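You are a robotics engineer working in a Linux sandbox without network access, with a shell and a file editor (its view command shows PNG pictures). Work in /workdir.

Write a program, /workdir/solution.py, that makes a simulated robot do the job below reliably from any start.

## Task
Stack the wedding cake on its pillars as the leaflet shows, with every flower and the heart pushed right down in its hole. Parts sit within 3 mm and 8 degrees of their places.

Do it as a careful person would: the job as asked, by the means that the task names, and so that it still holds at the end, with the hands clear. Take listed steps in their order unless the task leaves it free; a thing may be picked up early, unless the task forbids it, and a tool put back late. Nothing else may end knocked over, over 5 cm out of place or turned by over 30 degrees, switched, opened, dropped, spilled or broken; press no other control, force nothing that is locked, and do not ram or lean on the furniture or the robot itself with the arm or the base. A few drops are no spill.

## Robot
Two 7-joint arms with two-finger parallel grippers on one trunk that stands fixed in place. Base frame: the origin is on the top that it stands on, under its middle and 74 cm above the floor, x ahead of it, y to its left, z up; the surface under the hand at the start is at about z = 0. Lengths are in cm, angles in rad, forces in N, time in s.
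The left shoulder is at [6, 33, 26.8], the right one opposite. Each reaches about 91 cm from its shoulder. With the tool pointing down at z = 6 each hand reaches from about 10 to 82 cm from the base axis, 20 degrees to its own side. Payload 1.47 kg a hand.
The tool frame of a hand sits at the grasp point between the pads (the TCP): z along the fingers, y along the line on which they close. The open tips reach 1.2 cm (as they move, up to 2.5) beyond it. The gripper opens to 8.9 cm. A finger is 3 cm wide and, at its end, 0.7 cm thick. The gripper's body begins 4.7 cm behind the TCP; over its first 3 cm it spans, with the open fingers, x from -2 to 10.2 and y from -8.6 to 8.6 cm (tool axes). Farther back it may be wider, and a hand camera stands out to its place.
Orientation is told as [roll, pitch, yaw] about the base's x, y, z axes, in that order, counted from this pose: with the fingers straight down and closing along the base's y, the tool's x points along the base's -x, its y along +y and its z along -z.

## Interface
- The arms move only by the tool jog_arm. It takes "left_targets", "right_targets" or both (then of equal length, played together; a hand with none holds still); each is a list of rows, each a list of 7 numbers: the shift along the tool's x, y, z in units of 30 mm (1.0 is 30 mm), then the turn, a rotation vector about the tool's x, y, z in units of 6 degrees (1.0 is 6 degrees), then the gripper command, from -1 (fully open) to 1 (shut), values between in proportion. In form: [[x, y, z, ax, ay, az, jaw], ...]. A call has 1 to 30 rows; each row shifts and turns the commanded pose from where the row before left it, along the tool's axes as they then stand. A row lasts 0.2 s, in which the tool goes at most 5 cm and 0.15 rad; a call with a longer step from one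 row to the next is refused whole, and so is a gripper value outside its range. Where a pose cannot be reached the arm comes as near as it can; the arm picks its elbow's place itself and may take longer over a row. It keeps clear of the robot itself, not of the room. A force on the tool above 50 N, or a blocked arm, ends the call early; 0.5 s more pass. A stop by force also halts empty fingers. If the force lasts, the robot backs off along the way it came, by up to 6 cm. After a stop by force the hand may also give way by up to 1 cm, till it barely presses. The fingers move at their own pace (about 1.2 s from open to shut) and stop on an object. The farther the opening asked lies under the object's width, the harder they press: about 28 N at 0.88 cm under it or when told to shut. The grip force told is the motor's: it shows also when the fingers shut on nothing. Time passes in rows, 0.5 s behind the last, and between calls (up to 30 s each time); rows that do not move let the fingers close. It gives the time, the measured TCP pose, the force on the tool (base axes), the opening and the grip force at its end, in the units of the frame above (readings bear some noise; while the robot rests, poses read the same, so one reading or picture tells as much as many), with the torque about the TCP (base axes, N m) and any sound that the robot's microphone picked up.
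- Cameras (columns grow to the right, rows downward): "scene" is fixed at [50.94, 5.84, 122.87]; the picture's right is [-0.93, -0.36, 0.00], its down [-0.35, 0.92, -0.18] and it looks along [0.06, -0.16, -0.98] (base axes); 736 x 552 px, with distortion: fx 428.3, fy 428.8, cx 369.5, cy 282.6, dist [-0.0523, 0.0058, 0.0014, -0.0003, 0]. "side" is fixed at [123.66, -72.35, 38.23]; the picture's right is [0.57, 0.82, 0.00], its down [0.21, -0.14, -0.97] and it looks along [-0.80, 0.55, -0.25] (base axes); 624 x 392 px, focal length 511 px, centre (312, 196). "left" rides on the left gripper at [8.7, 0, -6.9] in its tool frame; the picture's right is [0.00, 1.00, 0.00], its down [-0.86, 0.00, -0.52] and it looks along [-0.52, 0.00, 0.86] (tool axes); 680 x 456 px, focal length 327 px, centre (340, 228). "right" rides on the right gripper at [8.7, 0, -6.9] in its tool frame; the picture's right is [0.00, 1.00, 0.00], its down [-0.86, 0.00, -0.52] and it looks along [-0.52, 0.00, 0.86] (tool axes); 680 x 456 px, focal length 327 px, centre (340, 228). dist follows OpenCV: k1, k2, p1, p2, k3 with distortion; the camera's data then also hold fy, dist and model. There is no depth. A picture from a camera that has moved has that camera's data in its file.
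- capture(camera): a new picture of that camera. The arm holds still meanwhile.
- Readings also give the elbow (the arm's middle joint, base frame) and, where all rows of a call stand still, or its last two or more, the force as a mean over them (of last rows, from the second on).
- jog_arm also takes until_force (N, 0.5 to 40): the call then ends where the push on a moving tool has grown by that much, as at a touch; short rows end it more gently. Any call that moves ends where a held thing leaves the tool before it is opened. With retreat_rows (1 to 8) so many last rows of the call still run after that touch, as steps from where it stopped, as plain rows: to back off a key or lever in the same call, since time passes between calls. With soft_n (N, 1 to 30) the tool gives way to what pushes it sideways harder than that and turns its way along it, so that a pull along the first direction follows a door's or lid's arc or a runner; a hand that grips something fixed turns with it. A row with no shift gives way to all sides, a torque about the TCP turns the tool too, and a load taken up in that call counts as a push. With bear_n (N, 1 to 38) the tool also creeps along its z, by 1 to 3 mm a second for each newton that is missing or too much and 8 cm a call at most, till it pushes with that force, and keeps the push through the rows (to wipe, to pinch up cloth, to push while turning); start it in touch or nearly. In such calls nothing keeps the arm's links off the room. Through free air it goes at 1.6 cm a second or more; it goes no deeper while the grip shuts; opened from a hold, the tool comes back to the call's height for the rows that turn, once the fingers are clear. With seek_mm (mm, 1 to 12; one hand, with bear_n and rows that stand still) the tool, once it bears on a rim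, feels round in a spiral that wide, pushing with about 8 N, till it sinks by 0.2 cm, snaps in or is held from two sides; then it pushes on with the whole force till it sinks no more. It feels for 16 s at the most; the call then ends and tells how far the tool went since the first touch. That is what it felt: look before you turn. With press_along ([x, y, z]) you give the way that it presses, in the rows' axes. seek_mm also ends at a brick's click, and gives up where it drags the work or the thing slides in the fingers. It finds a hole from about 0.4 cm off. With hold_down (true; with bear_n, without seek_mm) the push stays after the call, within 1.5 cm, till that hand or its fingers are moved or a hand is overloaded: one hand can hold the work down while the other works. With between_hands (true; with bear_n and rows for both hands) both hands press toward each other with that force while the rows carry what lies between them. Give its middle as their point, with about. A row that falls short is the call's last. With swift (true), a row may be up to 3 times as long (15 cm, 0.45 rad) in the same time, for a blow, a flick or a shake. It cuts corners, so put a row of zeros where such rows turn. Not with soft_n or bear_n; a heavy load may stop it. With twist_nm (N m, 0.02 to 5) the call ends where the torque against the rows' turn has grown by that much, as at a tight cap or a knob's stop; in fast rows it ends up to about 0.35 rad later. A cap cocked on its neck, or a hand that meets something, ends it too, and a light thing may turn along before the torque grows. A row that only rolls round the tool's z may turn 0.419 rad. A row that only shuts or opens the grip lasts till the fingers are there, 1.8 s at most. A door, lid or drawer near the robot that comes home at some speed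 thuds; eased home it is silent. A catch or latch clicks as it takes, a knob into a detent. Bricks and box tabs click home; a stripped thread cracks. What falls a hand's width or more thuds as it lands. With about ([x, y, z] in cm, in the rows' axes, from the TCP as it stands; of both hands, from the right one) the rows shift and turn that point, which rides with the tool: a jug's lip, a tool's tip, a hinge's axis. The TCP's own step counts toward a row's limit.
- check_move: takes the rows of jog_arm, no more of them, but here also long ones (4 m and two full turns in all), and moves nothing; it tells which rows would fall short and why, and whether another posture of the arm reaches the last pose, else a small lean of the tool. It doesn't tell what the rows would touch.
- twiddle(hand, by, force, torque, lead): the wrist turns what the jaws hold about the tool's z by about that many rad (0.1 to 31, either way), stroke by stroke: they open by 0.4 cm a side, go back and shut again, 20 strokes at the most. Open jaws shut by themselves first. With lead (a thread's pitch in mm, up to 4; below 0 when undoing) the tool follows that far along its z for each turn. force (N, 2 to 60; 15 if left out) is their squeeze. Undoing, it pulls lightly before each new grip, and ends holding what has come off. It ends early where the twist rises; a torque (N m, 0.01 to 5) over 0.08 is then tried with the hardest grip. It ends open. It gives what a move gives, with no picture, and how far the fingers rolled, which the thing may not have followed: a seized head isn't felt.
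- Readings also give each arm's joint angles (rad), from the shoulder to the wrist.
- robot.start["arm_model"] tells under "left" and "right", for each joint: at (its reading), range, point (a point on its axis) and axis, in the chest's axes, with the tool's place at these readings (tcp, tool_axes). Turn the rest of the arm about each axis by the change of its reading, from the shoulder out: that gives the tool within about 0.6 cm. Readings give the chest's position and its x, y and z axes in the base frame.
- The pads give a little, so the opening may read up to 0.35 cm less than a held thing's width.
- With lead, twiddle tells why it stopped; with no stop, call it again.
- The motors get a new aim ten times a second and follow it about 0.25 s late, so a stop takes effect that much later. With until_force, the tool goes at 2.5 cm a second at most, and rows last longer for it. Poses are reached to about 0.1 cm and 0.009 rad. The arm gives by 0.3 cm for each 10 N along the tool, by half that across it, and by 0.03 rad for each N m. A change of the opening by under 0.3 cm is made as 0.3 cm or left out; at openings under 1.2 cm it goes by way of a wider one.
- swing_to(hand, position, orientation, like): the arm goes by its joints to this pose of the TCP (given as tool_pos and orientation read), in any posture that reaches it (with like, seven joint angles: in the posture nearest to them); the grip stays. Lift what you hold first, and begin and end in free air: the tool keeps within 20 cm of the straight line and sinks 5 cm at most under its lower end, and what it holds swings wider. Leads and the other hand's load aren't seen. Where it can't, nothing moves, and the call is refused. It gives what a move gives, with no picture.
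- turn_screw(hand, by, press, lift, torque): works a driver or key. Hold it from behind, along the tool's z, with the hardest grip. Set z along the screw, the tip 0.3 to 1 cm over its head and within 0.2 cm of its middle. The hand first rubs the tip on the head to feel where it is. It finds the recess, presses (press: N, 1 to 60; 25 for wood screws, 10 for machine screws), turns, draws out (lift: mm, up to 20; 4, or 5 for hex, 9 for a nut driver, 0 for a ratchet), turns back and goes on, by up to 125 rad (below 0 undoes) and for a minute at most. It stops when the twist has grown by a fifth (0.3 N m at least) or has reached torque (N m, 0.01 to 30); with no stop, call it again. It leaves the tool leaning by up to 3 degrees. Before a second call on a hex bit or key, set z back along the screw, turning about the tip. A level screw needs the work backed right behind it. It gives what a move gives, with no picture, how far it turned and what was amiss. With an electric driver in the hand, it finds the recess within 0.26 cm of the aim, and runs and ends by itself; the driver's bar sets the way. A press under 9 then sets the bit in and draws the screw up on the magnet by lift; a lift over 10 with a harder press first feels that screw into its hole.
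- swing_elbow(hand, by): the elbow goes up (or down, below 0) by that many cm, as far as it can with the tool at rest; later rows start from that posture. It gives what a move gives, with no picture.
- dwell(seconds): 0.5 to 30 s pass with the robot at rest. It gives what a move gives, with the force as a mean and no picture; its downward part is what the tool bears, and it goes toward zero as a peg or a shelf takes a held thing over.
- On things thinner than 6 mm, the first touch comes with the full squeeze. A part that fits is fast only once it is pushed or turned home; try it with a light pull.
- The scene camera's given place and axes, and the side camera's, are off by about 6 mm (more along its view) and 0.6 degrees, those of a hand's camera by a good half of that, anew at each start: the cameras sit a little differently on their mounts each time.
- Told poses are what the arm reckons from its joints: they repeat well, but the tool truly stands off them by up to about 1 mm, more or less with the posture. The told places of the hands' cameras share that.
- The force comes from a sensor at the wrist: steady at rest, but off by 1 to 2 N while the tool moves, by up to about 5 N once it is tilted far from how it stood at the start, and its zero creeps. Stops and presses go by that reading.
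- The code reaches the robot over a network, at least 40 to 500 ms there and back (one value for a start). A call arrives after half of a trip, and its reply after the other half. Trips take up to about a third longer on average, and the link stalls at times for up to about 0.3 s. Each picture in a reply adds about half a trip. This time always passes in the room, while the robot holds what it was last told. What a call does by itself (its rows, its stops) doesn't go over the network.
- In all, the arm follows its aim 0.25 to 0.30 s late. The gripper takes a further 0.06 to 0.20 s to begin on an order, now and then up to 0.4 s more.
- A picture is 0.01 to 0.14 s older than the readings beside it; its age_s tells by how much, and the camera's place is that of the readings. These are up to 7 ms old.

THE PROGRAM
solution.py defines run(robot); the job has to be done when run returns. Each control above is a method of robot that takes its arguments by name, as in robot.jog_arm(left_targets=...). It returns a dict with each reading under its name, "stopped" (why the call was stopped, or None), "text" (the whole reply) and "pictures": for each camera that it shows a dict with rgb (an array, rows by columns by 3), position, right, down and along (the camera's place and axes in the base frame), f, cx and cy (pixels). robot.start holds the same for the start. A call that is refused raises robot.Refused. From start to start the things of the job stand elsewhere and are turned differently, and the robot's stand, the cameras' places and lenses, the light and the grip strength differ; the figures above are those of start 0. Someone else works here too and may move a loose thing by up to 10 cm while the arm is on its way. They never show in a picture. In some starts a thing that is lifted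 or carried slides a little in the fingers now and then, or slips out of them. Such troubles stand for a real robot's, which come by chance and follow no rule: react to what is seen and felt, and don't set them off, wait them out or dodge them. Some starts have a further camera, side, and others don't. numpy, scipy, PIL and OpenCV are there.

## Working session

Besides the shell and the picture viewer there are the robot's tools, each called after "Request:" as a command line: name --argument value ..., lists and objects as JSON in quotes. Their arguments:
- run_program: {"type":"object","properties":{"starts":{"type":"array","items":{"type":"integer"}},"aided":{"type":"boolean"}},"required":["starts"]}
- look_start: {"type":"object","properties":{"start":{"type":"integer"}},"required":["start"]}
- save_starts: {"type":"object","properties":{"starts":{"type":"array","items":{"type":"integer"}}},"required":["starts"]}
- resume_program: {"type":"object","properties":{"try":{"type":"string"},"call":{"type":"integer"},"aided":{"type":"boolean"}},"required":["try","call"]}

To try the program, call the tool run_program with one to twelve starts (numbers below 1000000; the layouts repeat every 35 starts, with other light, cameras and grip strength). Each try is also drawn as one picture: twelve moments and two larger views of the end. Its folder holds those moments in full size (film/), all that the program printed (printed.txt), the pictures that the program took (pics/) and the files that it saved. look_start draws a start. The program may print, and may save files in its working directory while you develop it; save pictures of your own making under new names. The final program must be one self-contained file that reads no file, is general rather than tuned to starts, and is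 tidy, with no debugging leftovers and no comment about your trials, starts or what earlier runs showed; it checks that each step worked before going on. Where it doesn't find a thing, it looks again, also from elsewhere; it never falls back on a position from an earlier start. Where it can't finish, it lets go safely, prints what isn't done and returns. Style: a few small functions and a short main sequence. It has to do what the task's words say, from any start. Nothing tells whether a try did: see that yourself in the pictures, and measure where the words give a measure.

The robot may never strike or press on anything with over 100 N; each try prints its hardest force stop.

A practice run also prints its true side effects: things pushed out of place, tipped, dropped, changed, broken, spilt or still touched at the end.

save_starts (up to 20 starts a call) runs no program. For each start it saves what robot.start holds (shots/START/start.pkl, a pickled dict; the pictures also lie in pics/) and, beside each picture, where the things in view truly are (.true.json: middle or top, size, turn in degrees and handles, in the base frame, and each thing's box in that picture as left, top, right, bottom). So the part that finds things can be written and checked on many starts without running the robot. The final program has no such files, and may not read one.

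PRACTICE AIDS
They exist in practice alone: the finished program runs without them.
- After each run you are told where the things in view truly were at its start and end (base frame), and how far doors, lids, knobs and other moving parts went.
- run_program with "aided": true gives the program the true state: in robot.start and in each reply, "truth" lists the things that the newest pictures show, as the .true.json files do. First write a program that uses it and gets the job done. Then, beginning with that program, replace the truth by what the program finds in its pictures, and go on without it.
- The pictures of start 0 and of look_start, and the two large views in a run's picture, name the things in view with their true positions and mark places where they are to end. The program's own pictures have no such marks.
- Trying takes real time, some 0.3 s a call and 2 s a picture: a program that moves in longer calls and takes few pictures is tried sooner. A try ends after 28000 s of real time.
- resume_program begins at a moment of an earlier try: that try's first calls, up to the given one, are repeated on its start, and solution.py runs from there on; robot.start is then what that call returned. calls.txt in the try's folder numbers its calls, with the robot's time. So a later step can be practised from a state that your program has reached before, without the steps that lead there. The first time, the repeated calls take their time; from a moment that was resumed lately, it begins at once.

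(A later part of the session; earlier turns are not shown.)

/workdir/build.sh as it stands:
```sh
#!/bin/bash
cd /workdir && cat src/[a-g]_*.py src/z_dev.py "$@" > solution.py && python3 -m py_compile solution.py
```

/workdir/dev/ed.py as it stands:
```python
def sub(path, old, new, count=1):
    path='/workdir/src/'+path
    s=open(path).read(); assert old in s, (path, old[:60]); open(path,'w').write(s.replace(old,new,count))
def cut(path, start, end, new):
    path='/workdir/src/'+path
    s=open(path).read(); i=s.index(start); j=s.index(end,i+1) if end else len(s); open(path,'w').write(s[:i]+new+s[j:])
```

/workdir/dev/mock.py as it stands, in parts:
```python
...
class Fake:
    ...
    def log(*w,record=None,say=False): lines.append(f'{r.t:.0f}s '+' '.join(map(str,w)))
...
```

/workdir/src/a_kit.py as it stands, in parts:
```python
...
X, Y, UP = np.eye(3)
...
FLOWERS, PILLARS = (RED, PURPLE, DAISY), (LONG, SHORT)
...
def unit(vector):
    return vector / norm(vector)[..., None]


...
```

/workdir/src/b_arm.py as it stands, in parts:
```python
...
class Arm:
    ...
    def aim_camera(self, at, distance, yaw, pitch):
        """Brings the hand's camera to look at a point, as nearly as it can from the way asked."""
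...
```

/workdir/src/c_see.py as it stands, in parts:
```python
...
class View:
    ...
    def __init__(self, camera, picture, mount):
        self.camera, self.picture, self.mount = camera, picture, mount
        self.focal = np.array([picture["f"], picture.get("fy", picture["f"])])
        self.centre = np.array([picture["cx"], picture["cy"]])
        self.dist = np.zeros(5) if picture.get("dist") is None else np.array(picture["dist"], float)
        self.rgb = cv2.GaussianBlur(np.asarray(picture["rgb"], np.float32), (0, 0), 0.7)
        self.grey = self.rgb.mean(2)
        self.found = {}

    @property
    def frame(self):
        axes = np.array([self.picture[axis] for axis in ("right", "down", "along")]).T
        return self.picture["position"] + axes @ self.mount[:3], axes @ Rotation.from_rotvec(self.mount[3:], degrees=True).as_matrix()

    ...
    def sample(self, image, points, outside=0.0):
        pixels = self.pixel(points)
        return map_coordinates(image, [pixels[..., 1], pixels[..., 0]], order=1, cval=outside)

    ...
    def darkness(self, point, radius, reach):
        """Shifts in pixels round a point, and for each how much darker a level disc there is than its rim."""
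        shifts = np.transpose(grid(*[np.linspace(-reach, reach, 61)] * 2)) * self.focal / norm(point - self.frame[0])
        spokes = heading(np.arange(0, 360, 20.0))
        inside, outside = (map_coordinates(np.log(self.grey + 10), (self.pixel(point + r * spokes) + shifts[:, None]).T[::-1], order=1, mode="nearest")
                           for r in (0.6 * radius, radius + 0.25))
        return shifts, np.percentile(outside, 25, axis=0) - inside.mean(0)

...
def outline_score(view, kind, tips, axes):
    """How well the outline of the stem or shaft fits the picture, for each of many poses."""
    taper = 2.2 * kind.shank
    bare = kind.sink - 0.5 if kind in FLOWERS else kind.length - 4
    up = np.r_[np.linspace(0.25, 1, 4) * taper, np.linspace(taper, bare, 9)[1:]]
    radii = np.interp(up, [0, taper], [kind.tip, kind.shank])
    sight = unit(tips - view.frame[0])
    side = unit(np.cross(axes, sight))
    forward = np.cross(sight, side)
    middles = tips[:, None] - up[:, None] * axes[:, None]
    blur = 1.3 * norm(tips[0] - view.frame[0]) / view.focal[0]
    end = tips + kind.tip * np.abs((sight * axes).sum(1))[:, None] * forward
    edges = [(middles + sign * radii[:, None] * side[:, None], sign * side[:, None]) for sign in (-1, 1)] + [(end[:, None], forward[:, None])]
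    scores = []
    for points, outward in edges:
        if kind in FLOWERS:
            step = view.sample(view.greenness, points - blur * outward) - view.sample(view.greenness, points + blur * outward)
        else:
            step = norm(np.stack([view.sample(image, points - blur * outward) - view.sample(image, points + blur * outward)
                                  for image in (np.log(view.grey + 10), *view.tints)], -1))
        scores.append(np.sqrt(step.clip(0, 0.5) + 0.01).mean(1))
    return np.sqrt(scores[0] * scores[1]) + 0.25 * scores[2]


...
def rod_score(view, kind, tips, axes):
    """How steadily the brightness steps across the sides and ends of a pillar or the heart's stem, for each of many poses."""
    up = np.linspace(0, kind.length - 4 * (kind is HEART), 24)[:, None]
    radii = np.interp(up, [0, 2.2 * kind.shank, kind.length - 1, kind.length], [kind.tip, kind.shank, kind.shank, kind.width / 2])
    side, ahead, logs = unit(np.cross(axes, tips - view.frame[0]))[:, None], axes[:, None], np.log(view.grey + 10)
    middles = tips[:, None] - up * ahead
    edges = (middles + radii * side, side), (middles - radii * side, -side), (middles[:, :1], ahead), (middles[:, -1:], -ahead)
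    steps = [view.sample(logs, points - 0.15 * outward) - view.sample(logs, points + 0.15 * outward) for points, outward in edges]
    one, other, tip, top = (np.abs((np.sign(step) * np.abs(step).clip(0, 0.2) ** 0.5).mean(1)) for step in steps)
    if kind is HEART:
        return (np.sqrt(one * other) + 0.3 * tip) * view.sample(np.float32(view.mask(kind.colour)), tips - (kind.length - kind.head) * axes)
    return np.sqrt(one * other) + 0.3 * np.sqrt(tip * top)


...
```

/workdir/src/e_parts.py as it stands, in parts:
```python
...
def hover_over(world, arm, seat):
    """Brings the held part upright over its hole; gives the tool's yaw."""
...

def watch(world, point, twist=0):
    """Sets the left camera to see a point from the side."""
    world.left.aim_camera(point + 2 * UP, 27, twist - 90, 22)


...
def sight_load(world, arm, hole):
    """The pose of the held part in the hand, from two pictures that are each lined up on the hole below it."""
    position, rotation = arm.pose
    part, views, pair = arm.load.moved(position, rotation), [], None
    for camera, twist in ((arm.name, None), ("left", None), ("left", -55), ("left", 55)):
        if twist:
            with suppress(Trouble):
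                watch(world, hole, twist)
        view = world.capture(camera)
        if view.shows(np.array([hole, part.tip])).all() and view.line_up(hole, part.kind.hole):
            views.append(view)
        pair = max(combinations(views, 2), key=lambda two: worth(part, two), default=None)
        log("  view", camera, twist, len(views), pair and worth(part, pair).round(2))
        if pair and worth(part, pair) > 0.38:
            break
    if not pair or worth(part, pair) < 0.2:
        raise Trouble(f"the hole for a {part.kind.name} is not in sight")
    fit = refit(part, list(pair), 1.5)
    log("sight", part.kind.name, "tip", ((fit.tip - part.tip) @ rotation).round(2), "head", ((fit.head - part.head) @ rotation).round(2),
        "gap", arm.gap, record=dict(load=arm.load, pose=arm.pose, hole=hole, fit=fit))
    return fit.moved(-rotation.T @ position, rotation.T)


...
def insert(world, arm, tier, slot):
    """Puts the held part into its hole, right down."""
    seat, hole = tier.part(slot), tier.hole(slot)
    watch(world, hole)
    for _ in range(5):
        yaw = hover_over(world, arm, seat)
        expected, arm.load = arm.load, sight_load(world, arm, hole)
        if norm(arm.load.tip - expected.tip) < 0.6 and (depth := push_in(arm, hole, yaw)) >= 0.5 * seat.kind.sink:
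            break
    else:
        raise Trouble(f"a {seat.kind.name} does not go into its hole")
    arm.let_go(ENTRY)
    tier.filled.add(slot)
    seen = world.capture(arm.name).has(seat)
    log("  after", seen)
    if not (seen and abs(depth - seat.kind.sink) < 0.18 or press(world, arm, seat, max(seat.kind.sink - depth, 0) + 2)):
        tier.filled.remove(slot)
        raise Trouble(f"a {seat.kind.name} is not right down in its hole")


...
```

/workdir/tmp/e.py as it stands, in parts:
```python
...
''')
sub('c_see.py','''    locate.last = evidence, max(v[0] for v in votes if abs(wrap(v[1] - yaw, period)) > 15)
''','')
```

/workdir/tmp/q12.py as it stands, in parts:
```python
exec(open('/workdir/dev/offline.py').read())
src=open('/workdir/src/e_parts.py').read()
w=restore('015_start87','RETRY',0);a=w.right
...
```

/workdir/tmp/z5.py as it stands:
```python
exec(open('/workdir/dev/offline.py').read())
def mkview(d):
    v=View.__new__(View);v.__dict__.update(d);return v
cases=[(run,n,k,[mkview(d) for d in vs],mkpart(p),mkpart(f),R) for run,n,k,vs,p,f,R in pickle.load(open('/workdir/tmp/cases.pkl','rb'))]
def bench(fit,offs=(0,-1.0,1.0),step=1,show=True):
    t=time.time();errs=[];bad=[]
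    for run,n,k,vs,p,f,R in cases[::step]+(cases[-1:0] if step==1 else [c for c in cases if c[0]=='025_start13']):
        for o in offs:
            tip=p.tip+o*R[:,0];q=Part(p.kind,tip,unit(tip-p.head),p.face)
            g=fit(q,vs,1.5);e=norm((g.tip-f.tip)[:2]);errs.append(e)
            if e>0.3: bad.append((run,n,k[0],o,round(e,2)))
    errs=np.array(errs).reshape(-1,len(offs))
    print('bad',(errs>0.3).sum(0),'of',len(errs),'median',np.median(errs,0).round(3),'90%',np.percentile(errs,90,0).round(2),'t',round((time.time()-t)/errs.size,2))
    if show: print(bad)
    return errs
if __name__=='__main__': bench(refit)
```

```bash
cd /workdir && cat > tmp/e1.py <<'E'
import sys;sys.path.insert(0,'dev')
from ed import sub,cut
sub('c_see.py','''        self.grey = self.rgb.mean(2)
''','''        self.grey = self.rgb.mean(2)
        self.shade = np.log(self.grey + 10)
''')
sub('c_see.py','map_coordinates(np.log(self.grey + 10), (self.pixel','map_coordinates(self.shade, (self.pixel')
sub('c_see.py','''    """How well the outline of the stem or shaft fits the picture, for each of many poses."""''','''    """How well the outline of the stem or shaft fits the picture, for each of many poses. No edge should lie within it."""''')
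sub('c_see.py','for image in (np.log(view.grey + 10), *view.tints)], -1))','for image in (view.shade, *view.tints)], -1))')
sub('c_see.py','''    return np.sqrt(scores[0] * scores[1]) + 0.25 * scores[2]
''','''    within = np.linspace(-1, 1, 6)[:, None, None, None] * (radii - 2 * blur).clip(0)[:, None] * side[:, None]
    rough = 0 if kind in FLOWERS else np.sqrt(np.abs(np.diff(view.sample(view.shade, middles + within), axis=0)).max(0).clip(0, 0.5) + 0.01).mean(1)
    return np.sqrt(scores[0] * scores[1]) + 0.25 * scores[2] - 0.7 * rough
''')
sub('c_see.py','''    side, ahead, logs = unit(np.cross(axes, tips - view.frame[0]))[:, None], axes[:, None], np.log(view.grey + 10)
''','''    side, ahead = unit(np.cross(axes, tips - view.frame[0]))[:, None], axes[:, None]
''')
sub('c_see.py','[view.sample(logs, points - 0.15 * outward) - view.sample(logs, points + 0.15 * outward)','[view.sample(view.shade, points - 0.15 * outward) - view.sample(view.shade, points + 0.15 * outward)')
sub('e_parts.py','''    watch(world, hole)
    for _ in range(5):
        yaw = hover_over(world, arm, seat)
''','''    for twist in (0, None, 30, None, -30):
        watch(world, hole, twist)
        yaw = hover_over(world, arm, seat)
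''')
sub('e_parts.py','''def watch(world, point, twist=0):
    """Sets the left camera to see a point from the side."""
    world.left.aim_camera(point + 2 * UP, 27, twist - 90, 22)
''','''def watch(world, point, twist):
    """Sets the left camera to see a point from the side, if there is a way; without a twist it stays."""
    with suppress(Trouble):
        if twist is not None:
            world.left.aim_camera(point + 2 * UP, 27, twist - 90, 22)
''')
sub('e_parts.py','''        if twist:
            with suppress(Trouble):
                watch(world, hole, twist)
''','''        watch(world, hole, twist)
''')
E
python3 tmp/e1.py && ./build.sh && sed -i 's/v=View.__new__(View);v.__dict__.update(d);return v/v=View.__new__(View);v.__dict__.update(d);v.shade=np.log(v.grey+10);return v/' tmp/z5.py && python3 tmp/z5.py; cat dev/mock.py | head -80
```

```text
bad [2 2 5] of 189 median [0.012 0.035 0.037] 90% [0.06 0.11 0.11] t 0.12
[('012_start1', 49, 'l', 0, 0.34), ('012_start1', 49, 'l', -1.0, 0.31), ('012_start1', 49, 'l', 1.0, 0.32), ('023_start715436', 99, 'h', 1.0, 0.49), ('023_start849617', 91, 'h', 1.0, 0.4), ('025_start13', 21, 'l', -1.0, 0.3), ('025_start13', 21, 'l', 1.0, 0.3), ('025_start23', 55, 's', 0, 0.36), ('025_start23', 55, 's', 1.0, 0.53)]
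# kinematic stand-in for the robot: checks planning only
exec(open('/workdir/dev/offline.py').read())
import os;os.chdir('/workdir')
class Fake:
    class Refused(Exception): pass
    def __init__(s,i):
        s.start=geo.load(i);s.ch={n:Chain(s.start,n) for n in('left','right')};s.q={n:np.array(s.start[n+'_joint angles']) for n in s.ch}
        s.gap={n:8.87 for n in s.ch};s.block=0;s.t=0;s.cpu=time.process_time();s.notes=[];s.w=0
        for c in s.ch.values():
            c.low[3]=0.05;c.low[6],c.high[6]=-3,3;c.high[0]=3
    def pose(s,n): return [v[0] for v in s.ch[n].forward(s.q[n][None])[:2]]
    def reply(s,dt,stopped=None):
        now=time.process_time();s.t+=dt+.3+now-s.cpu;s.cpu=now;r=dict(stopped=stopped,t=s.t)
        for n in s.ch:
            p,R=s.pose(n);r.update({n+'_tool_pos':p,n+'_orientation':Rotation.from_matrix(R@TOOL_DOWN).as_euler('xyz'),n+'_joint angles':s.q[n],n+'_finger_gap':s.gap[n],n+'_finger_force':0,n+'_contact_force':np.array([0,0,-s.w])})
        return r
    def swing_to(s,hand,position,orientation,like):
        R=Rotation.from_euler('xyz',orientation).as_matrix()@TOOL_DOWN
        q,ok=s.ch[hand].inverse(np.array([position]),R[None],np.array([like]),10)
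        if not ok[0]: raise s.Refused('no ik')
        if 'W' in globals() and W.robot is s:
            arm=getattr(W,hand);oth=W.other(arm);(c,),rad=oth.body(s.q[oth.name][None]);raw=[solid(a,a[2]-r,a[2]+r,r) for a,r in zip(c,rad) if r>.75]
            room=clearance(*arm.body(np.linspace(s.q[hand],q[0],12)),raw);s.least=min(getattr(s,'least',99),room[1:].min())
            if room[1:].min()<3: s.notes.append(f'{s.t:.0f}s {hand} near {room.min():.1f}')
        d=np.abs(q[0]-s.q[hand]).max();s.q[hand]=q[0];return s.reply(1+d*1.1)
    def jog_arm(s,left_targets=None,right_targets=None,**g):
        dt=.5
        for n,rows in(('left',left_targets),('right',right_targets)):
            if not rows: continue
            p,R=s.pose(n);dt=.5
            for r in rows:
                p=p+R@np.array(r[:3])*3;R=R@Rotation.from_rotvec(np.array(r[3:6])*6,degrees=True).as_matrix()
                q,ok=s.ch[n].inverse(p[None],R[None],s.q[n][None],6);s.q[n]=q[0];dt+=max(.2,norm(np.array(r[:3]))*3/2.5*('until_force' in g))
                if not ok[0]: s.notes.append(f'short {n} {p.round()}')
                want=(1-r[6])*8.87/2
                if n=='right' and want>s.block+.3 and s.gap[n]<=s.block+.01: s.block=0
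                new=max(want,s.block*(n=='right'));dt+=abs(new-s.gap[n])*.14+.4*(abs(new-s.gap[n])>.1);s.gap[n]=new
        return s.reply(dt)
    def dwell(s,seconds): return s.reply(seconds+.5)
    def check_move(s,**k): return dict(text="every row is in reach")
    def capture(s,camera):
        p,R=s.pose(camera);A=R@turn(Y,-CAMERA_SLANT)
        return dict(s.reply(.2),pictures={camera:dict(rgb=np.zeros((456,680,3),np.uint8)[:],f=327,cx=340,cy=228,position=p+R@CAMERA_AT,right=A[:,1],down=-A[:,0],along=A[:,2])})
def layout(i):
    T={t['name']:t for t in geo.truth(i)};return [(np.array(T[n]['centre'][:2]),T[n]['yaw']) for n in('bottom cake tier','middle cake tier','top cake tier')]
LEAF=[solid(np.array([37,-34])+u*np.array([21,-32])+v*np.array([-.836,-.548])*16,0,v*26+3,4.5) for u in np.linspace(0,1,9) for v in np.linspace(.15,.95,4)]
def mock(i,strays=(),main=None):
    """strays: (slot, x, y, pose) with pose 'up','inv' or a direction in degrees"""
    G=globals();r=Fake(i);L=layout(i);off={10:(-3.6,-3.5),16:(-3.6,-3.5),18:(-3.6,-3.5),29:(-3.6,-3.5),31:(-3.6,-3.5),21:(-7.1,0)}.get(i,(0,0))
    true=[]
    for slot,x,y,how in strays:
        k=RACK_SLOTS[slot][0]
        a=-UP if how=='up' else UP if how=='inv' else (heading(how)*np.cos(.38)-UP*np.sin(.38) if k in FLOWERS else heading(how))
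        hz=k.length-k.head if how=='up' else k.head if how=='inv' else k.width/2 if k is not HEART else .45
        true.append(Part(k,np.array([x,y,hz])+a*(k.length-k.head),a,UP if k is HEART else X))
    def locate_holders(w):
        look_down(w.right,56,-20);look_down(w.left,29,14);G['W']=w
        w.rack.base=np.array([65.05+off[0],-28.28+off[1],0]);w.rack.yaw=135
        for t,(c,y),z in zip(w.tiers,L,(0,4,4)): t.base=np.array([*c,z]);t.yaw=y%120
        return []
    def map_leaflet(w):
        x,y,_=w.right.shoulder;[look_down(w.right,x+a,y+b,58) for a,b in((48,-12),(41,-4),(33,3))];w.fixed+=LEAF
    def occupancy(h,v): return set(h.filled)-({s[0] for s in strays} if not h.plate else set()),({s[0] for s in strays} if not h.plate else set(range(len(h.slots))))-(set(h.filled) if h.plate else set())
    def spot_loose(w,views):
        if len(views)>1:
            while true: w.loose.append(true.pop())
    def heads(a,b,kind,known=()): return [p.head for p in G['W'].loose if p.kind is kind]
    def flower_at(head,kind,views):
        p=min(G['W'].loose,key=lambda p:norm(p.head-head));a=p.axis
        if abs(a[2])<.6 and kind in FLOWERS:
            a=heading(bearing(a))*np.cos(.38)-UP*np.sin(.38);return Part(kind,np.array([*p.head[:2],kind.width/2])+a*(kind.length-kind.head),a,X)
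        return Part(kind,p.tip.copy(),a,p.face)
    real_pick=G.setdefault('REAL_PICK',G['pick'])
    def pick(w,arm,part,solids):
        f=arm.fingers
        def fingers(g):
            if g<grip_place(part)[1]: r.block=grip_place(part)[1]
            f(g)
        arm.fingers=fingers
        try: real_pick(w,arm,part,solids)
```

```bash
cd /workdir && cat > tmp/e1.py <<'E'
import sys;sys.path.insert(0,'dev')
from ed import sub,cut
sub('e_parts.py','(0, None, 30, None, -30)','(0, 20, -20, 20, 0)')
sub('e_parts.py','''if there is a way; without a twist it stays."""
    with suppress(Trouble):
        if twist is not None:
            world.left.aim_camera(point + 2 * UP, 27, twist - 90, 22)
''','''if there is a way."""
    with suppress(Trouble):
        world.left.aim_camera(point + 2 * UP, 27, twist - 90, 22)
''')
sub('e_parts.py','''((arm.name, None), ("left", None), ("left", -55), ("left", 55)):
        watch(world, hole, twist)
''','''((arm.name, 0), ("left", 0), ("left", -55), ("left", 55)):
        if twist:
            watch(world, hole, twist)
''')
E
python3 tmp/e1.py && ./build.sh && sed -n 80,140p dev/mock.py && time python3 dev/mock.py 13 > tmp/o1.txt; tail -5 tmp/o1.txt | cut -c1-300; python3 -c "
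import random
random.seed(77)
for L in (24,29,17,18,4,8,25,28,33,15,5,10,2,6,9,16,20,22,26,30,31,13): print(L,random.randrange(1000,28000)*35+L,end='; ')"
```

```text
        try: real_pick(w,arm,part,solids)
        finally: del arm.fingers
    Cradle.weight=lambda s:(s.world.call('dwell',seconds=.5),4*getattr(s,'n',0),setattr(s,'n',1))[1]
    View.has=lambda s,p:p.kind is not HEART or p.tip[2]<20;View.coloured=lambda s,p:1.;View.line_up=lambda s,h,r:True
    real_press=G.setdefault('REAL_PRESS',G['press'])
    real_push=G.setdefault('REAL_PUSH',G['push_in'])
    lines=[]
    def log(*w,record=None,say=False): lines.append(f'{r.t:.0f}s '+' '.join(map(str,w)))
    G.update(holes_show=lambda *a:True,locate_holders=locate_holders,map_leaflet=map_leaflet,occupancy=occupancy,refine=lambda *a:None,locate=lambda *a:True,spot_loose=spot_loose,heads=heads,flower_at=flower_at,
             refit=lambda p,v,r:p,pick=pick,log=log,dump=lambda w:None,press=lambda *a:real_press(*a) or True,push_in=lambda arm,*a:min(real_push(arm,*a),arm.load.kind.sink))
    World.call=_plain_call
    t=time.process_time()
    try: (main or run)(r)
    except Exception as e:
        import traceback;lines.append('CRASH '+traceback.format_exc()[-600:])
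    return lines,r,time.process_time()-t
if __name__=='__main__':
    for i in map(int,sys.argv[1:]):
        lines,r,t=mock(i)
        print(i,f'sim {r.t:.0f} cpu {t:.0f} least {r.least:.1f}',r.notes[:3],[l for l in lines if any(k in l for k in('RETRY','TROUBLE','CRASH','unusable'))],flush=True)
    if len(sys.argv)==2: print('\n'.join(l[:170] for l in lines))
578s   push 3 depth 2.9 of 2.4 False [0 0 0] 0.65
582s   after False
589s   press 4 proud -0.6
596s checked top tier [0, 1, 2, 3] [] [47.8 -5.7 26.2] 11.0
602s end
24 951499; 29 324864; 17 408782; 18 261293; 4 310804; 8 256488; 25 978380; 28 166978; 33 370263; 15 581190; 5 674840; 10 736130; 2 307722; 6 201816; 9 672534; 16 758291; 20 793225; 22 609162; 26 37791; 30 356085; 31 67546; 13 605163; 
real	0m30.154s
user	0m28.660s
sys	0m1.559s
```

Request:
run_program --starts '[951499,324864,408782,261293,310804,256488,978380,166978]'

```text
start 951499: the program ran to its end; ended at 633 s after 388 calls; force stops 0; side effects: none; picture: runs/026_start951499/film.png
truly, at the start (base frame, cm): bottom cake tier middle [47.1, -6.0, 4.4], turned 139.0 degrees; large sugar rose middle [69.4, -36.6, 3.6], turned 135.0 degrees; large sugar rose middle [65.2, -32.4, 3.6], turned 135.0 degrees; large sugar rose middle [61.0, -28.1, 3.6], turned 135.0 degrees; long cake pillar middle [65.5, -40.6, 7.4], turned 135.0 degrees; long cake pillar middle [61.2, -36.3, 7.4], turned 135.0 degrees; long cake pillar middle [57.0, -32.1, 7.4], turned 135.0 degrees; middle cake tier middle [23.0, 6.5, 7.0], turned 135.0 degrees; small sugar rose middle [73.4, -32.7, 3.4], turned 135.0 degrees; small sugar rose middle [69.2, -28.4, 3.4], turned 135.0 degrees; small sugar rose middle [64.9, -24.2, 3.4], turned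 135.0 degrees; short cake pillar middle [60.7, -19.9, 6.6], turned 135.0 degrees; short cake pillar middle [56.7, -23.9, 6.6], turned 135.0 degrees; short cake pillar middle [52.7, -27.9, 6.6], turned 135.0 degrees; top cake tier middle [25.5, 26.6, 6.7], turned 135.0 degrees; yellow sugar daisy middle [77.4, -28.7, 3.2], turned 135.0 degrees
truly, at the end (base frame, cm): bottom cake tier middle [47.1, -6.0, 4.4], turned 139.0 degrees; large sugar rose middle [51.9, -0.3, 8.7], turned 136.0 degrees; large sugar rose middle [39.7, -4.6, 8.7], turned 137.0 degrees; large sugar rose middle [49.6, -13.0, 8.7], turned 136.0 degrees; long cake pillar middle [45.1, -0.3, 7.7], turned 136.0 degrees; long cake pillar middle [53.0, -7.1, 7.7], turned 136.0 degrees; long cake pillar middle [43.2, -10.6, 7.7], turned 136.0 degrees; middle cake tier middle [47.1, -5.9, 17.3], turned 140.0 degrees; small sugar rose middle [50.5, -2.0, 21.0], turned 135.0 degrees; small sugar rose middle [42.0, -5.1, 21.0], turned 135.0 degrees; small sugar rose middle [48.8, -10.8, 21.0], turned 135.0 degrees; short cake pillar middle [45.6, -1.9, 20.4], turned 151.0 degrees; short cake pillar middle [51.3, -6.7, 20.4], turned 150.0 degrees; short cake pillar middle [44.3, -9.2, 20.4], turned 150.0 degrees; top cake tier middle [47.1, -5.9, 28.8], turned 140.0 degrees; yellow sugar daisy middle [49.1, -3.6, 32.0], turned 138.0 degrees
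[386|p95|632s|52m] end

start 324864: the program ran to its end; ended at 621 s after 377 calls; force stops 0; side effects: none; picture: runs/026_start324864/film.png
truly, at the start (base frame, cm): bottom cake tier middle [44.7, -9.9, 4.4], turned 137.0 degrees; large sugar rose middle [65.9, -40.2, 3.6], turned 135.0 degrees; large sugar rose middle [61.7, -35.9, 3.6], turned 135.0 degrees; large sugar rose middle [57.4, -31.7, 3.6], turned 135.0 degrees; long cake pillar middle [61.9, -44.1, 7.4], turned 135.0 degrees; long cake pillar middle [57.7, -39.9, 7.4], turned 135.0 degrees; long cake pillar middle [53.5, -35.6, 7.4], turned 135.0 degrees; middle cake tier middle [19.0, 4.0, 7.0], turned 139.0 degrees; small sugar rose middle [69.9, -36.2, 3.4], turned 135.0 degrees; small sugar rose middle [65.6, -32.0, 3.4], turned 135.0 degrees; small sugar rose middle [61.4, -27.7, 3.4], turned 135.0 degrees; short cake pillar middle [57.1, -23.5, 6.6], turned 135.0 degrees; short cake pillar middle [53.2, -27.4, 6.6], turned 135.0 degrees; short cake pillar middle [49.2, -31.4, 6.6], turned 135.0 degrees; top cake tier middle [19.9, 24.3, 6.7], turned 139.0 degrees; yellow sugar daisy middle [73.8, -32.2, 3.2], turned 135.0 degrees
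truly, at the end (base frame, cm): bottom cake tier middle [44.7, -9.9, 4.4], turned 137.0 degrees; large sugar rose middle [49.8, -4.3, 8.7], turned 136.0 degrees; large sugar rose middle [37.4, -8.3, 8.7], turned 136.0 degrees; large sugar rose middle [47.0, -17.1, 8.7], turned 136.0 degrees; long cake pillar middle [42.9, -4.2, 7.7], turned 135.0 degrees; long cake pillar middle [50.6, -11.2, 7.7], turned 135.0 degrees; long cake pillar middle [40.7, -14.3, 7.7], turned 137.0 degrees; middle cake tier middle [44.7, -9.9, 17.3], turned 138.0 degrees; small sugar rose middle [48.2, -6.0, 21.0], turned 139.0 degrees; small sugar rose middle [39.6, -8.8, 21.0], turned 136.0 degrees; small sugar rose middle [46.3, -14.8, 21.0], turned 137.0 degrees; short cake pillar middle [43.4, -5.8, 20.4], turned 150.0 degrees; short cake pillar middle [48.9, -10.8, 20.4], turned 150.0 degrees; short cake pillar middle [41.8, -13.0, 20.4], turned 151.0 degrees; top cake tier middle [44.7, -9.9, 28.8], turned 138.0 degrees; yellow sugar daisy middle [46.8, -7.6, 32.0], turned 136.0 degrees
[377|p90|621s|50m] end

start 408782: the program ran to its end; ended at 768 s after 508 calls; force stops 0; side effects: none; picture: runs/026_start408782/film.png
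truly, at the start (base frame, cm): bottom cake tier middle [46.9, -6.3, 4.4], turned 142.0 degrees; large sugar rose middle [69.4, -36.6, 3.6], turned 135.0 degrees; large sugar rose middle [65.2, -32.4, 3.6], turned 135.0 degrees; large sugar rose middle [61.0, -28.1, 3.6], turned 135.0 degrees; long cake pillar middle [65.5, -40.6, 7.4], turned 135.0 degrees; long cake pillar middle [61.2, -36.3, 7.4], turned 135.0 degrees; long cake pillar middle [57.0, -32.1, 7.4], turned 135.0 degrees; middle cake tier middle [20.4, 8.7, 7.0], turned 132.0 degrees; small sugar rose middle [69.9, -8.8, 2.2], turned -154.0 degrees; small sugar rose middle [69.2, -28.4, 3.4], turned 135.0 degrees; small sugar rose middle [64.9, -24.2, 3.4], turned 135.0 degrees; short cake pillar middle [60.7, -19.9, 6.6], turned 135.0 degrees; short cake pillar middle [56.7, -23.9, 6.6], turned 135.0 degrees; short cake pillar middle [52.7, -27.9, 6.6], turned 135.0 degrees; top cake tier middle [23.8, 28.7, 6.7], turned 132.0 degrees; yellow sugar daisy middle [81.4, -26.2, 0.8], turned -151.0 degrees
truly, at the end (base frame, cm): bottom cake tier middle [46.9, -6.3, 4.4], turned 142.0 degrees; large sugar rose middle [51.5, -0.4, 8.7], turned 137.0 degrees; large sugar rose middle [39.5, -5.2, 8.7], turned 135.0 degrees; large sugar rose middle [49.6, -13.2, 8.7], turned 135.0 degrees; long cake pillar middle [44.6, -0.7, 7.7], turned 134.0 degrees; long cake pillar middle [52.8, -7.2, 7.8], turned 135.0 degrees; long cake pillar middle [43.1, -11.0, 7.7], turned 135.0 degrees; middle cake tier middle [46.8, -6.3, 17.3], turned 142.0 degrees; small sugar rose middle [48.7, -11.1, 21.0], turned -122.0 degrees; small sugar rose middle [50.0, -2.2, 21.0], turned 140.0 degrees; small sugar rose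 middle [41.6, -5.5, 21.0], turned 141.0 degrees; short cake pillar middle [45.2, -2.2, 20.4], turned 166.0 degrees; short cake pillar middle [51.1, -6.9, 20.4], turned 150.0 degrees; short cake pillar middle [44.1, -9.6, 20.4], turned 104.0 degrees; top cake tier middle [46.7, -6.3, 28.8], turned 142.0 degrees; yellow sugar daisy middle [47.9, -9.1, 32.0], turned 126.0 degrees
[244|p64|373s|31m] RETRY Trouble('a small rose does not go into its hole')
[504|p128|768s|60m] end

start 261293: the program ran to its end; ended at 635 s after 396 calls; force stops 0; side effects: none; picture: runs/026_start261293/film.png
truly, at the start (base frame, cm): bottom cake tier middle [43.6, -10.9, 4.4], turned 135.0 degrees; large sugar rose middle [65.9, -40.2, 3.6], turned 135.0 degrees; large sugar rose middle [61.7, -35.9, 3.6], turned 135.0 degrees; large sugar rose middle [57.4, -31.7, 3.6], turned 135.0 degrees; long cake pillar middle [61.9, -44.1, 7.4], turned 135.0 degrees; long cake pillar middle [57.7, -39.9, 7.4], turned 135.0 degrees; long cake pillar middle [53.5, -35.6, 7.4], turned 135.0 degrees; middle cake tier middle [19.2, 2.6, 7.0], turned 136.0 degrees; small sugar rose middle [69.9, -36.2, 3.4], turned 135.0 degrees; small sugar rose middle [65.6, -32.0, 3.4], turned 135.0 degrees; small sugar rose middle [61.4, -27.7, 3.4], turned 135.0 degrees; short cake pillar middle [57.1, -23.5, 6.6], turned 135.0 degrees; short cake pillar middle [53.2, -27.4, 6.6], turned 135.0 degrees; short cake pillar middle [49.2, -31.4, 6.6], turned 135.0 degrees; top cake tier middle [21.2, 22.8, 6.7], turned 136.0 degrees; yellow sugar daisy middle [79.5, -23.7, 2.0], turned 136.0 degrees
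truly, at the end (base frame, cm): bottom cake tier middle [43.6, -10.8, 4.4], turned 135.0 degrees; large sugar rose middle [48.9, -5.5, 8.7], turned 135.0 degrees; large sugar rose middle [36.3, -8.9, 8.7], turned 137.0 degrees; large sugar rose middle [45.5, -18.1, 8.7], turned 136.0 degrees; long cake pillar middle [42.0, -5.1, 7.7], turned 134.0 degrees; long cake pillar middle [49.4, -12.4, 7.7], turned 133.0 degrees; long cake pillar middle [39.3, -15.1, 7.7], turned 125.0 degrees; middle cake tier middle [43.6, -10.8, 17.3], turned 135.0 degrees; small sugar rose middle [47.3, -7.2, 21.0], turned 135.0 degrees; small sugar rose middle [38.6, -9.5, 21.0], turned 135.0 degrees; small sugar rose middle [44.9, -15.9, 21.0], turned 136.0 degrees; short cake pillar middle [42.4, -6.7, 20.4], turned 136.0 degrees; short cake pillar middle [47.7, -11.9, 20.4], turned 150.0 degrees; short cake pillar middle [40.5, -13.9, 20.4], turned 150.0 degrees; top cake tier middle [43.5, -10.8, 28.8], turned 135.0 degrees; yellow sugar daisy middle [44.3, -13.7, 32.0], turned -23.0 degrees
[396|p94|635s|50m] end

start 310804: the program ran to its end; ended at 535 s after 344 calls; force stops 0; side effects: none; picture: runs/026_start310804/film.png
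truly, at the start (base frame, cm): bottom cake tier middle [44.5, -9.9, 4.4], turned 139.0 degrees; large sugar rose middle [69.4, -36.6, 3.6], turned 135.0 degrees; large sugar rose middle [65.2, -32.4, 3.6], turned 135.0 degrees; large sugar rose middle [61.0, -28.1, 3.6], turned 135.0 degrees; long cake pillar middle [65.5, -40.6, 7.4], turned 135.0 degrees; long cake pillar middle [61.2, -36.3, 7.4], turned 135.0 degrees; long cake pillar middle [57.0, -32.1, 7.4], turned 135.0 degrees; middle cake tier middle [24.5, 8.0, 7.0], turned 139.0 degrees; small sugar rose middle [73.4, -32.7, 3.4], turned 135.0 degrees; small sugar rose middle [69.2, -28.4, 3.4], turned 135.0 degrees; small sugar rose middle [64.9, -24.2, 3.4], turned 135.0 degrees; short cake pillar middle [60.7, -19.9, 6.6], turned 135.0 degrees; short cake pillar middle [56.7, -23.9, 6.6], turned 135.0 degrees; short cake pillar middle [52.7, -27.9, 6.6], turned 135.0 degrees; top cake tier middle [25.5, 28.3, 6.7], turned 139.0 degrees; yellow sugar daisy middle [77.4, -28.7, 3.2], turned 135.0 degrees
truly, at the end (base frame, cm): bottom cake tier middle [44.5, -9.9, 4.4], turned 139.0 degrees; large sugar rose middle [49.4, -4.2, 8.7], turned 135.0 degrees; large sugar rose middle [37.1, -8.4, 8.7], turned 136.0 degrees; large sugar rose middle [47.0, -17.0, 8.7], turned 136.0 degrees; long cake pillar middle [42.6, -4.2, 7.7], turned 135.0 degrees; long cake pillar middle [50.4, -11.1, 7.8], turned 135.0 degrees; long cake pillar middle [40.6, -14.4, 7.8], turned 135.0 degrees; middle cake tier middle [44.5, -9.8, 17.3], turned 139.0 degrees; small sugar rose middle [48.0, -5.9, 21.0], turned 137.0 degrees; small sugar rose middle [39.4, -8.9, 21.0], turned 137.0 degrees; small sugar rose middle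 [46.2, -14.7, 21.0], turned 135.0 degrees; short cake pillar middle [43.1, -5.8, 20.4], turned 151.0 degrees; short cake pillar middle [48.7, -10.7, 20.4], turned 150.0 degrees; short cake pillar middle [41.7, -13.1, 20.4], turned 151.0 degrees; top cake tier middle [44.5, -9.9, 28.8], turned 139.0 degrees; yellow sugar daisy middle [77.4, -28.7, 3.2], turned 135.0 degrees
[241|p68|364s|30m] RETRY Trouble('a short pillar is nowhere to be seen')
[325|p86|504s|41m] RETRY Trouble('the right hand finds no clear way')
[330|p88|512s|41m] RETRY Trouble('the right hand finds no clear way')
[334|p90|517s|42m] RETRY Trouble('the right hand finds no clear way')
[338|p92|524s|42m] RETRY Trouble('the right hand finds no clear way')
[342|p94|530s|42m] RETRY Trouble('the right hand finds no clear way')
Stopped: the right hand finds no clear way.
Not done: the top tier lacks daisy, daisy, daisy, heart.
[344|p94|535s|43m] end

start 256488: the program ran to its end; ended at 564 s after 375 calls; force stops 0; side effects: none; picture: runs/026_start256488/film.png
truly, at the start (base frame, cm): bottom cake tier middle [42.4, -9.6, 4.4], turned 139.0 degrees; large sugar rose middle [69.4, -36.6, 3.6], turned 135.0 degrees; large sugar rose middle [65.2, -32.4, 3.6], turned 135.0 degrees; large sugar rose middle [61.0, -28.1, 3.6], turned 135.0 degrees; long cake pillar middle [65.5, -40.6, 7.4], turned 135.0 degrees; long cake pillar middle [61.2, -36.3, 7.4], turned 135.0 degrees; long cake pillar middle [57.0, -32.1, 7.4], turned 135.0 degrees; middle cake tier middle [22.1, 7.2, 7.0], turned 133.0 degrees; small sugar rose middle [73.4, -32.7, 3.4], turned 135.0 degrees; small sugar rose middle [69.2, -28.4, 3.4], turned 135.0 degrees; small sugar rose middle [64.9, -24.2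, 3.4], turned 135.0 degrees; short cake pillar middle [60.7, -19.9, 6.6], turned 135.0 degrees; short cake pillar middle [56.7, -23.9, 6.6], turned 135.0 degrees; short cake pillar middle [52.7, -27.9, 6.6], turned 135.0 degrees; top cake tier middle [25.4, 27.2, 6.7], turned 133.0 degrees; yellow sugar daisy middle [77.4, -28.7, 3.2], turned 135.0 degrees
truly, at the end (base frame, cm): bottom cake tier middle [42.4, -9.6, 4.4], turned 139.0 degrees; large sugar rose middle [47.3, -4.0, 8.7], turned 135.0 degrees; large sugar rose middle [35.0, -8.1, 8.7], turned 137.0 degrees; large sugar rose middle [44.8, -16.7, 8.7], turned 135.0 degrees; long cake pillar middle [40.5, -4.0, 7.7], turned 135.0 degrees; long cake pillar middle [48.3, -10.8, 7.8], turned 127.0 degrees; long cake pillar middle [38.4, -14.2, 7.7], turned 135.0 degrees; middle cake tier middle [42.3, -9.6, 17.3], turned 139.0 degrees; small sugar rose middle [45.8, -5.8, 21.0], turned 136.0 degrees; small sugar rose middle [37.2, -8.6, 21.0], turned 137.0 degrees; small sugar rose middle [44.0, -14.6, 21.0], turned 137.0 degrees; short cake pillar middle [40.9, -5.6, 20.4], turned 151.0 degrees; short cake pillar middle [46.5, -10.5, 20.4], turned 152.0 degrees; short cake pillar middle [39.5, -12.9, 20.4], turned 152.0 degrees; top cake tier middle [42.3, -9.7, 28.8], turned 139.0 degrees; yellow sugar daisy middle [44.3, -7.3, 32.0], turned 136.0 degrees
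[373|p90|564s|47m] end

start 978380: the program ran to its end; ended at 577 s after 393 calls; force stops 0; side effects: none; picture: runs/026_start978380/film.png
truly, at the start (base frame, cm): bottom cake tier middle [51.4, -4.2, 4.4], turned 136.0 degrees; large sugar rose middle [69.4, -36.6, 3.6], turned 135.0 degrees; large sugar rose middle [65.2, -32.4, 3.6], turned 135.0 degrees; large sugar rose middle [61.0, -28.1, 3.6], turned 135.0 degrees; long cake pillar middle [65.5, -40.6, 7.4], turned 135.0 degrees; long cake pillar middle [61.2, -36.3, 7.4], turned 135.0 degrees; long cake pillar middle [57.0, -32.1, 7.4], turned 135.0 degrees; middle cake tier middle [24.4, 7.6, 7.0], turned 139.0 degrees; small sugar rose middle [73.4, -32.7, 3.4], turned 135.0 degrees; small sugar rose middle [69.2, -28.4, 3.4], turned 135.0 degrees; small sugar rose middle [64.9, -24.2, 3.4], turned 135.0 degrees; short cake pillar middle [60.7, -19.9, 6.6], turned 135.0 degrees; short cake pillar middle [56.7, -23.9, 6.6], turned 135.0 degrees; short cake pillar middle [52.7, -27.9, 6.6], turned 135.0 degrees; top cake tier middle [25.4, 27.9, 6.7], turned 139.0 degrees; yellow sugar daisy middle [77.4, -28.7, 3.2], turned 135.0 degrees
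truly, at the end (base frame, cm): bottom cake tier middle [51.4, -4.2, 4.4], turned 136.0 degrees; large sugar rose middle [56.6, 1.2, 8.7], turned 135.0 degrees; large sugar rose middle [44.1, -2.3, 8.7], turned 135.0 degrees; large sugar rose middle [53.4, -11.4, 8.7], turned 135.0 degrees; long cake pillar middle [49.7, 1.6, 7.7], turned 134.0 degrees; long cake pillar middle [57.2, -5.7, 7.7], turned 135.0 degrees; long cake pillar middle [47.2, -8.5, 7.7], turned 134.0 degrees; middle cake tier middle [51.3, -4.2, 17.3], turned 136.0 degrees; small sugar rose middle [55.0, -0.5, 21.0], turned 135.0 degrees; small sugar rose middle [46.3, -2.9, 21.0], turned 136.0 degrees; small sugar rose middle [52.7, -9.2, 21.0], turned 136.0 degrees; short cake pillar middle [50.1, 0.0, 20.4], turned 150.0 degrees; short cake pillar middle [55.5, -5.2, 20.4], turned 150.0 degrees; short cake pillar middle [48.4, -7.3, 20.4], turned 150.0 degrees; top cake tier middle [51.3, -4.2, 28.8], turned 136.0 degrees; yellow sugar daisy middle [53.5, -2.0, 32.0], turned 136.0 degrees
[393|p93|577s|50m] end

start 166978: the program ran to its end; ended at 612 s after 387 calls; force stops 0; side effects: none; picture: runs/026_start166978/film.png
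truly, at the start (base frame, cm): bottom cake tier middle [42.7, -10.0, 4.4], turned 133.0 degrees; large sugar rose middle [69.4, -36.6, 3.6], turned 135.0 degrees; large sugar rose middle [65.2, -32.4, 3.6], turned 135.0 degrees; large sugar rose middle [61.0, -28.1, 3.6], turned 135.0 degrees; long cake pillar middle [65.5, -40.6, 7.4], turned 135.0 degrees; long cake pillar middle [61.2, -36.3, 7.4], turned 135.0 degrees; long cake pillar middle [57.0, -32.1, 7.4], turned 135.0 degrees; middle cake tier middle [22.8, 6.7, 7.0], turned 137.0 degrees; small sugar rose middle [62.4, -43.9, 2.2], turned 154.0 degrees; small sugar rose middle [69.2, -28.4, 3.4], turned 135.0 degrees; small sugar rose middle [64.9, -24.2, 3.4], turned 135.0 degrees; short cake pillar middle [60.7, -19.9, 6.6], turned 135.0 degrees; short cake pillar middle [56.7, -23.9, 6.6], turned 135.0 degrees; short cake pillar middle [52.8, -27.9, 6.6], turned 135.0 degrees; top cake tier middle [24.6, 26.9, 6.7], turned 137.0 degrees; yellow sugar daisy middle [77.4, -28.7, 3.2], turned 135.0 degrees
truly, at the end (base frame, cm): bottom cake tier middle [42.7, -10.0, 4.4], turned 133.0 degrees; large sugar rose middle [48.2, -4.9, 8.7], turned 136.0 degrees; large sugar rose middle [35.6, -7.8, 8.7], turned 136.0 degrees; large sugar rose middle [44.4, -17.3, 8.7], turned 135.0 degrees; long cake pillar middle [41.4, -4.2, 7.7], turned 135.0 degrees; long cake pillar middle [48.5, -11.7, 7.7], turned 135.0 degrees; long cake pillar middle [38.3, -14.1, 7.7], turned 135.0 degrees; middle cake tier middle [42.7, -10.0, 17.3], turned 133.0 degrees; small sugar rose middle [43.8, -15.0, 21.0], turned 108.0 degrees; small sugar rose middle [46.5, -6.5, 21.0], turned 136.0 degrees; small sugar rose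 middle [37.7, -8.4, 21.0], turned 136.0 degrees; short cake pillar middle [41.7, -5.8, 20.4], turned 135.0 degrees; short cake pillar middle [46.8, -11.3, 20.4], turned 150.0 degrees; short cake pillar middle [39.6, -12.9, 20.4], turned 135.0 degrees; top cake tier middle [42.7, -10.0, 28.8], turned 132.0 degrees; yellow sugar daisy middle [44.9, -7.9, 32.0], turned 136.0 degrees
[383|p95|612s|51m] end
```

```bash
cd /workdir; grep -v "forces\|  view\|  check" runs/026_start310804/log.txt | cut -c1-220 | awk 'NR<3 || NR>62' | head -90
```

```text
[10|p5|13s|1m] leaflet 3 243 slope 1.72 width 39.2 top 28.7 -152.0
[24|p12|37s|2m] survey [(65.12, -28.26, 135.2), (44.54, -9.81, 18.9), (24.5, 8.06, 19.3), (25.44, 28.36, 19.3)] {8, 14}
[225|p62|332s|28m] spotted ('yellow', 83.0, -19.0, 1.0)
[227|p63|335s|28m]   rod short pillar 0.26 [23.9 22.1  0.7] [-0.97 -0.26  0.  ]
[227|p63|335s|28m] spotted ('yellow', 83.0, -19.0, 1.0) ('white', 35.0, 25.0, 1.0) ('yellow', 27.0, 24.0, 0.0)
[235|p66|353s|29m]   rod short pillar 0.22 [19.4 34.8  0.7] [-0.12  0.99  0.  ]
[235|p66|353s|29m]   rod short pillar 0.27 [27.4 22.   0.7] [ 0.96 -0.28 -0.  ]
[235|p66|353s|29m] examine short pillar None
[239|p67|361s|30m]   rod short pillar 0.15 [ 52.8 -29.2   0.7] [ 0.8 -0.6 -0. ]
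[239|p67|361s|30m] spotted ('yellow', 83.0, -19.0, 1.0) ('yellow', 27.0, 24.0, 0.0)
[241|p68|364s|30m]   rod short pillar 0.19 [31.6 20.5  0.7] [ 0.97 -0.25 -0.  ]
[241|p68|364s|30m] spotted ('yellow', 83.0, -19.0, 1.0) ('yellow', 27.0, 24.0, 0.0)
[241|p68|364s|30m] RETRY Trouble('a short pillar is nowhere to be seen')
[246|p70|372s|30m] stock [0, 4, 8, 12, 13, 15] [0, 1, 2] [ 65.2 -28.2] [44.6 -9.8]
[250|p71|378s|31m] before pick short pillar seen True cost 0.0 axis [0. 0. 1.] z [ 0.  0. -1.]
[252|p71|382s|31m]   gripped 1.92 27.7 [ 0.2 -0.5 -0.4]
[258|p73|389s|32m] sight short pillar tip [ 0.01  0.13 -0.  ] head [-0.  0.  0.] gap 1.92
[260|p73|395s|32m]   push 3 depth 6.56 of 6.55 True [ 0.2 -0.6  0.2] 1.92
[263|p74|397s|32m]   after True
[266|p75|401s|33m] before pick short pillar seen True cost 0.0 axis [0. 0. 1.] z [ 0.  0. -1.]
[268|p75|405s|33m]   gripped 1.89 27.9 [ 0.  -0.4 -0.5]
[274|p77|412s|34m] sight short pillar tip [-0.1   0.05  0.  ] head [-0.  0.  0.] gap 1.89
[276|p77|419s|34m]   push 3 depth 6.57 of 6.55 True [ 0.4 -0.6  0.3] 1.89
[279|p78|421s|35m]   after True
[282|p79|424s|35m] before pick short pillar seen True cost 0.0 axis [0. 0. 1.] z [ 0.  0. -1.]
[284|p79|428s|35m]   gripped 1.92 28.2 [ 0.3 -0.4 -0.4]
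[290|p81|433s|35m] sight short pillar tip [0.04 0.12 0.  ] head [-0.01  0.01  0.  ] gap 1.92
[292|p81|439s|36m]   push 3 depth 6.56 of 6.55 True [ 0.1 -0.5  0.1] 1.92
[295|p82|441s|36m]   after True
[298|p83|444s|37m] checked middle tier [0, 1, 2, 3, 4, 5] [] [44.59 -9.78 14.35] 19.0
[303|p83|460s|37m] carry top tier [25.44 28.36  4.  ] spin -0.0 [(50.0, 0.3, [-20.0, 0.0], 0.38, 7.4), (230.0, 1.6, [-20.0, 12.0], 0.81, 11.9)]
[325|p86|504s|41m]   placed True [-0.08 -0.01  0.  ] 0.5
[325|p86|504s|41m] RETRY Trouble('the right hand finds no clear way')
[330|p88|512s|41m] stock [4, 12, 13, 15] [] [ 65.1 -28.2] [44.5 -9.9]
[330|p88|512s|41m] RETRY Trouble('the right hand finds no clear way')
[334|p90|517s|42m] stock [4, 12, 13, 15] [] [ 65.1 -28.2] [44.5 -9.9]
[334|p90|517s|42m] RETRY Trouble('the right hand finds no clear way')
[338|p92|524s|42m] stock [4, 12, 13, 15] [] [ 65.1 -28.2] [44.4 -9.9]
[338|p92|524s|42m] RETRY Trouble('the right hand finds no clear way')
[342|p94|530s|42m] stock [4, 12, 13, 15] [] [ 65.1 -28.2] [44.5 -9.9]
[342|p94|530s|42m] RETRY Trouble('the right hand finds no clear way')
[342|p94|530s|42m] TROUBLE the right hand finds no clear way
[344|p94|535s|43m] end
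```

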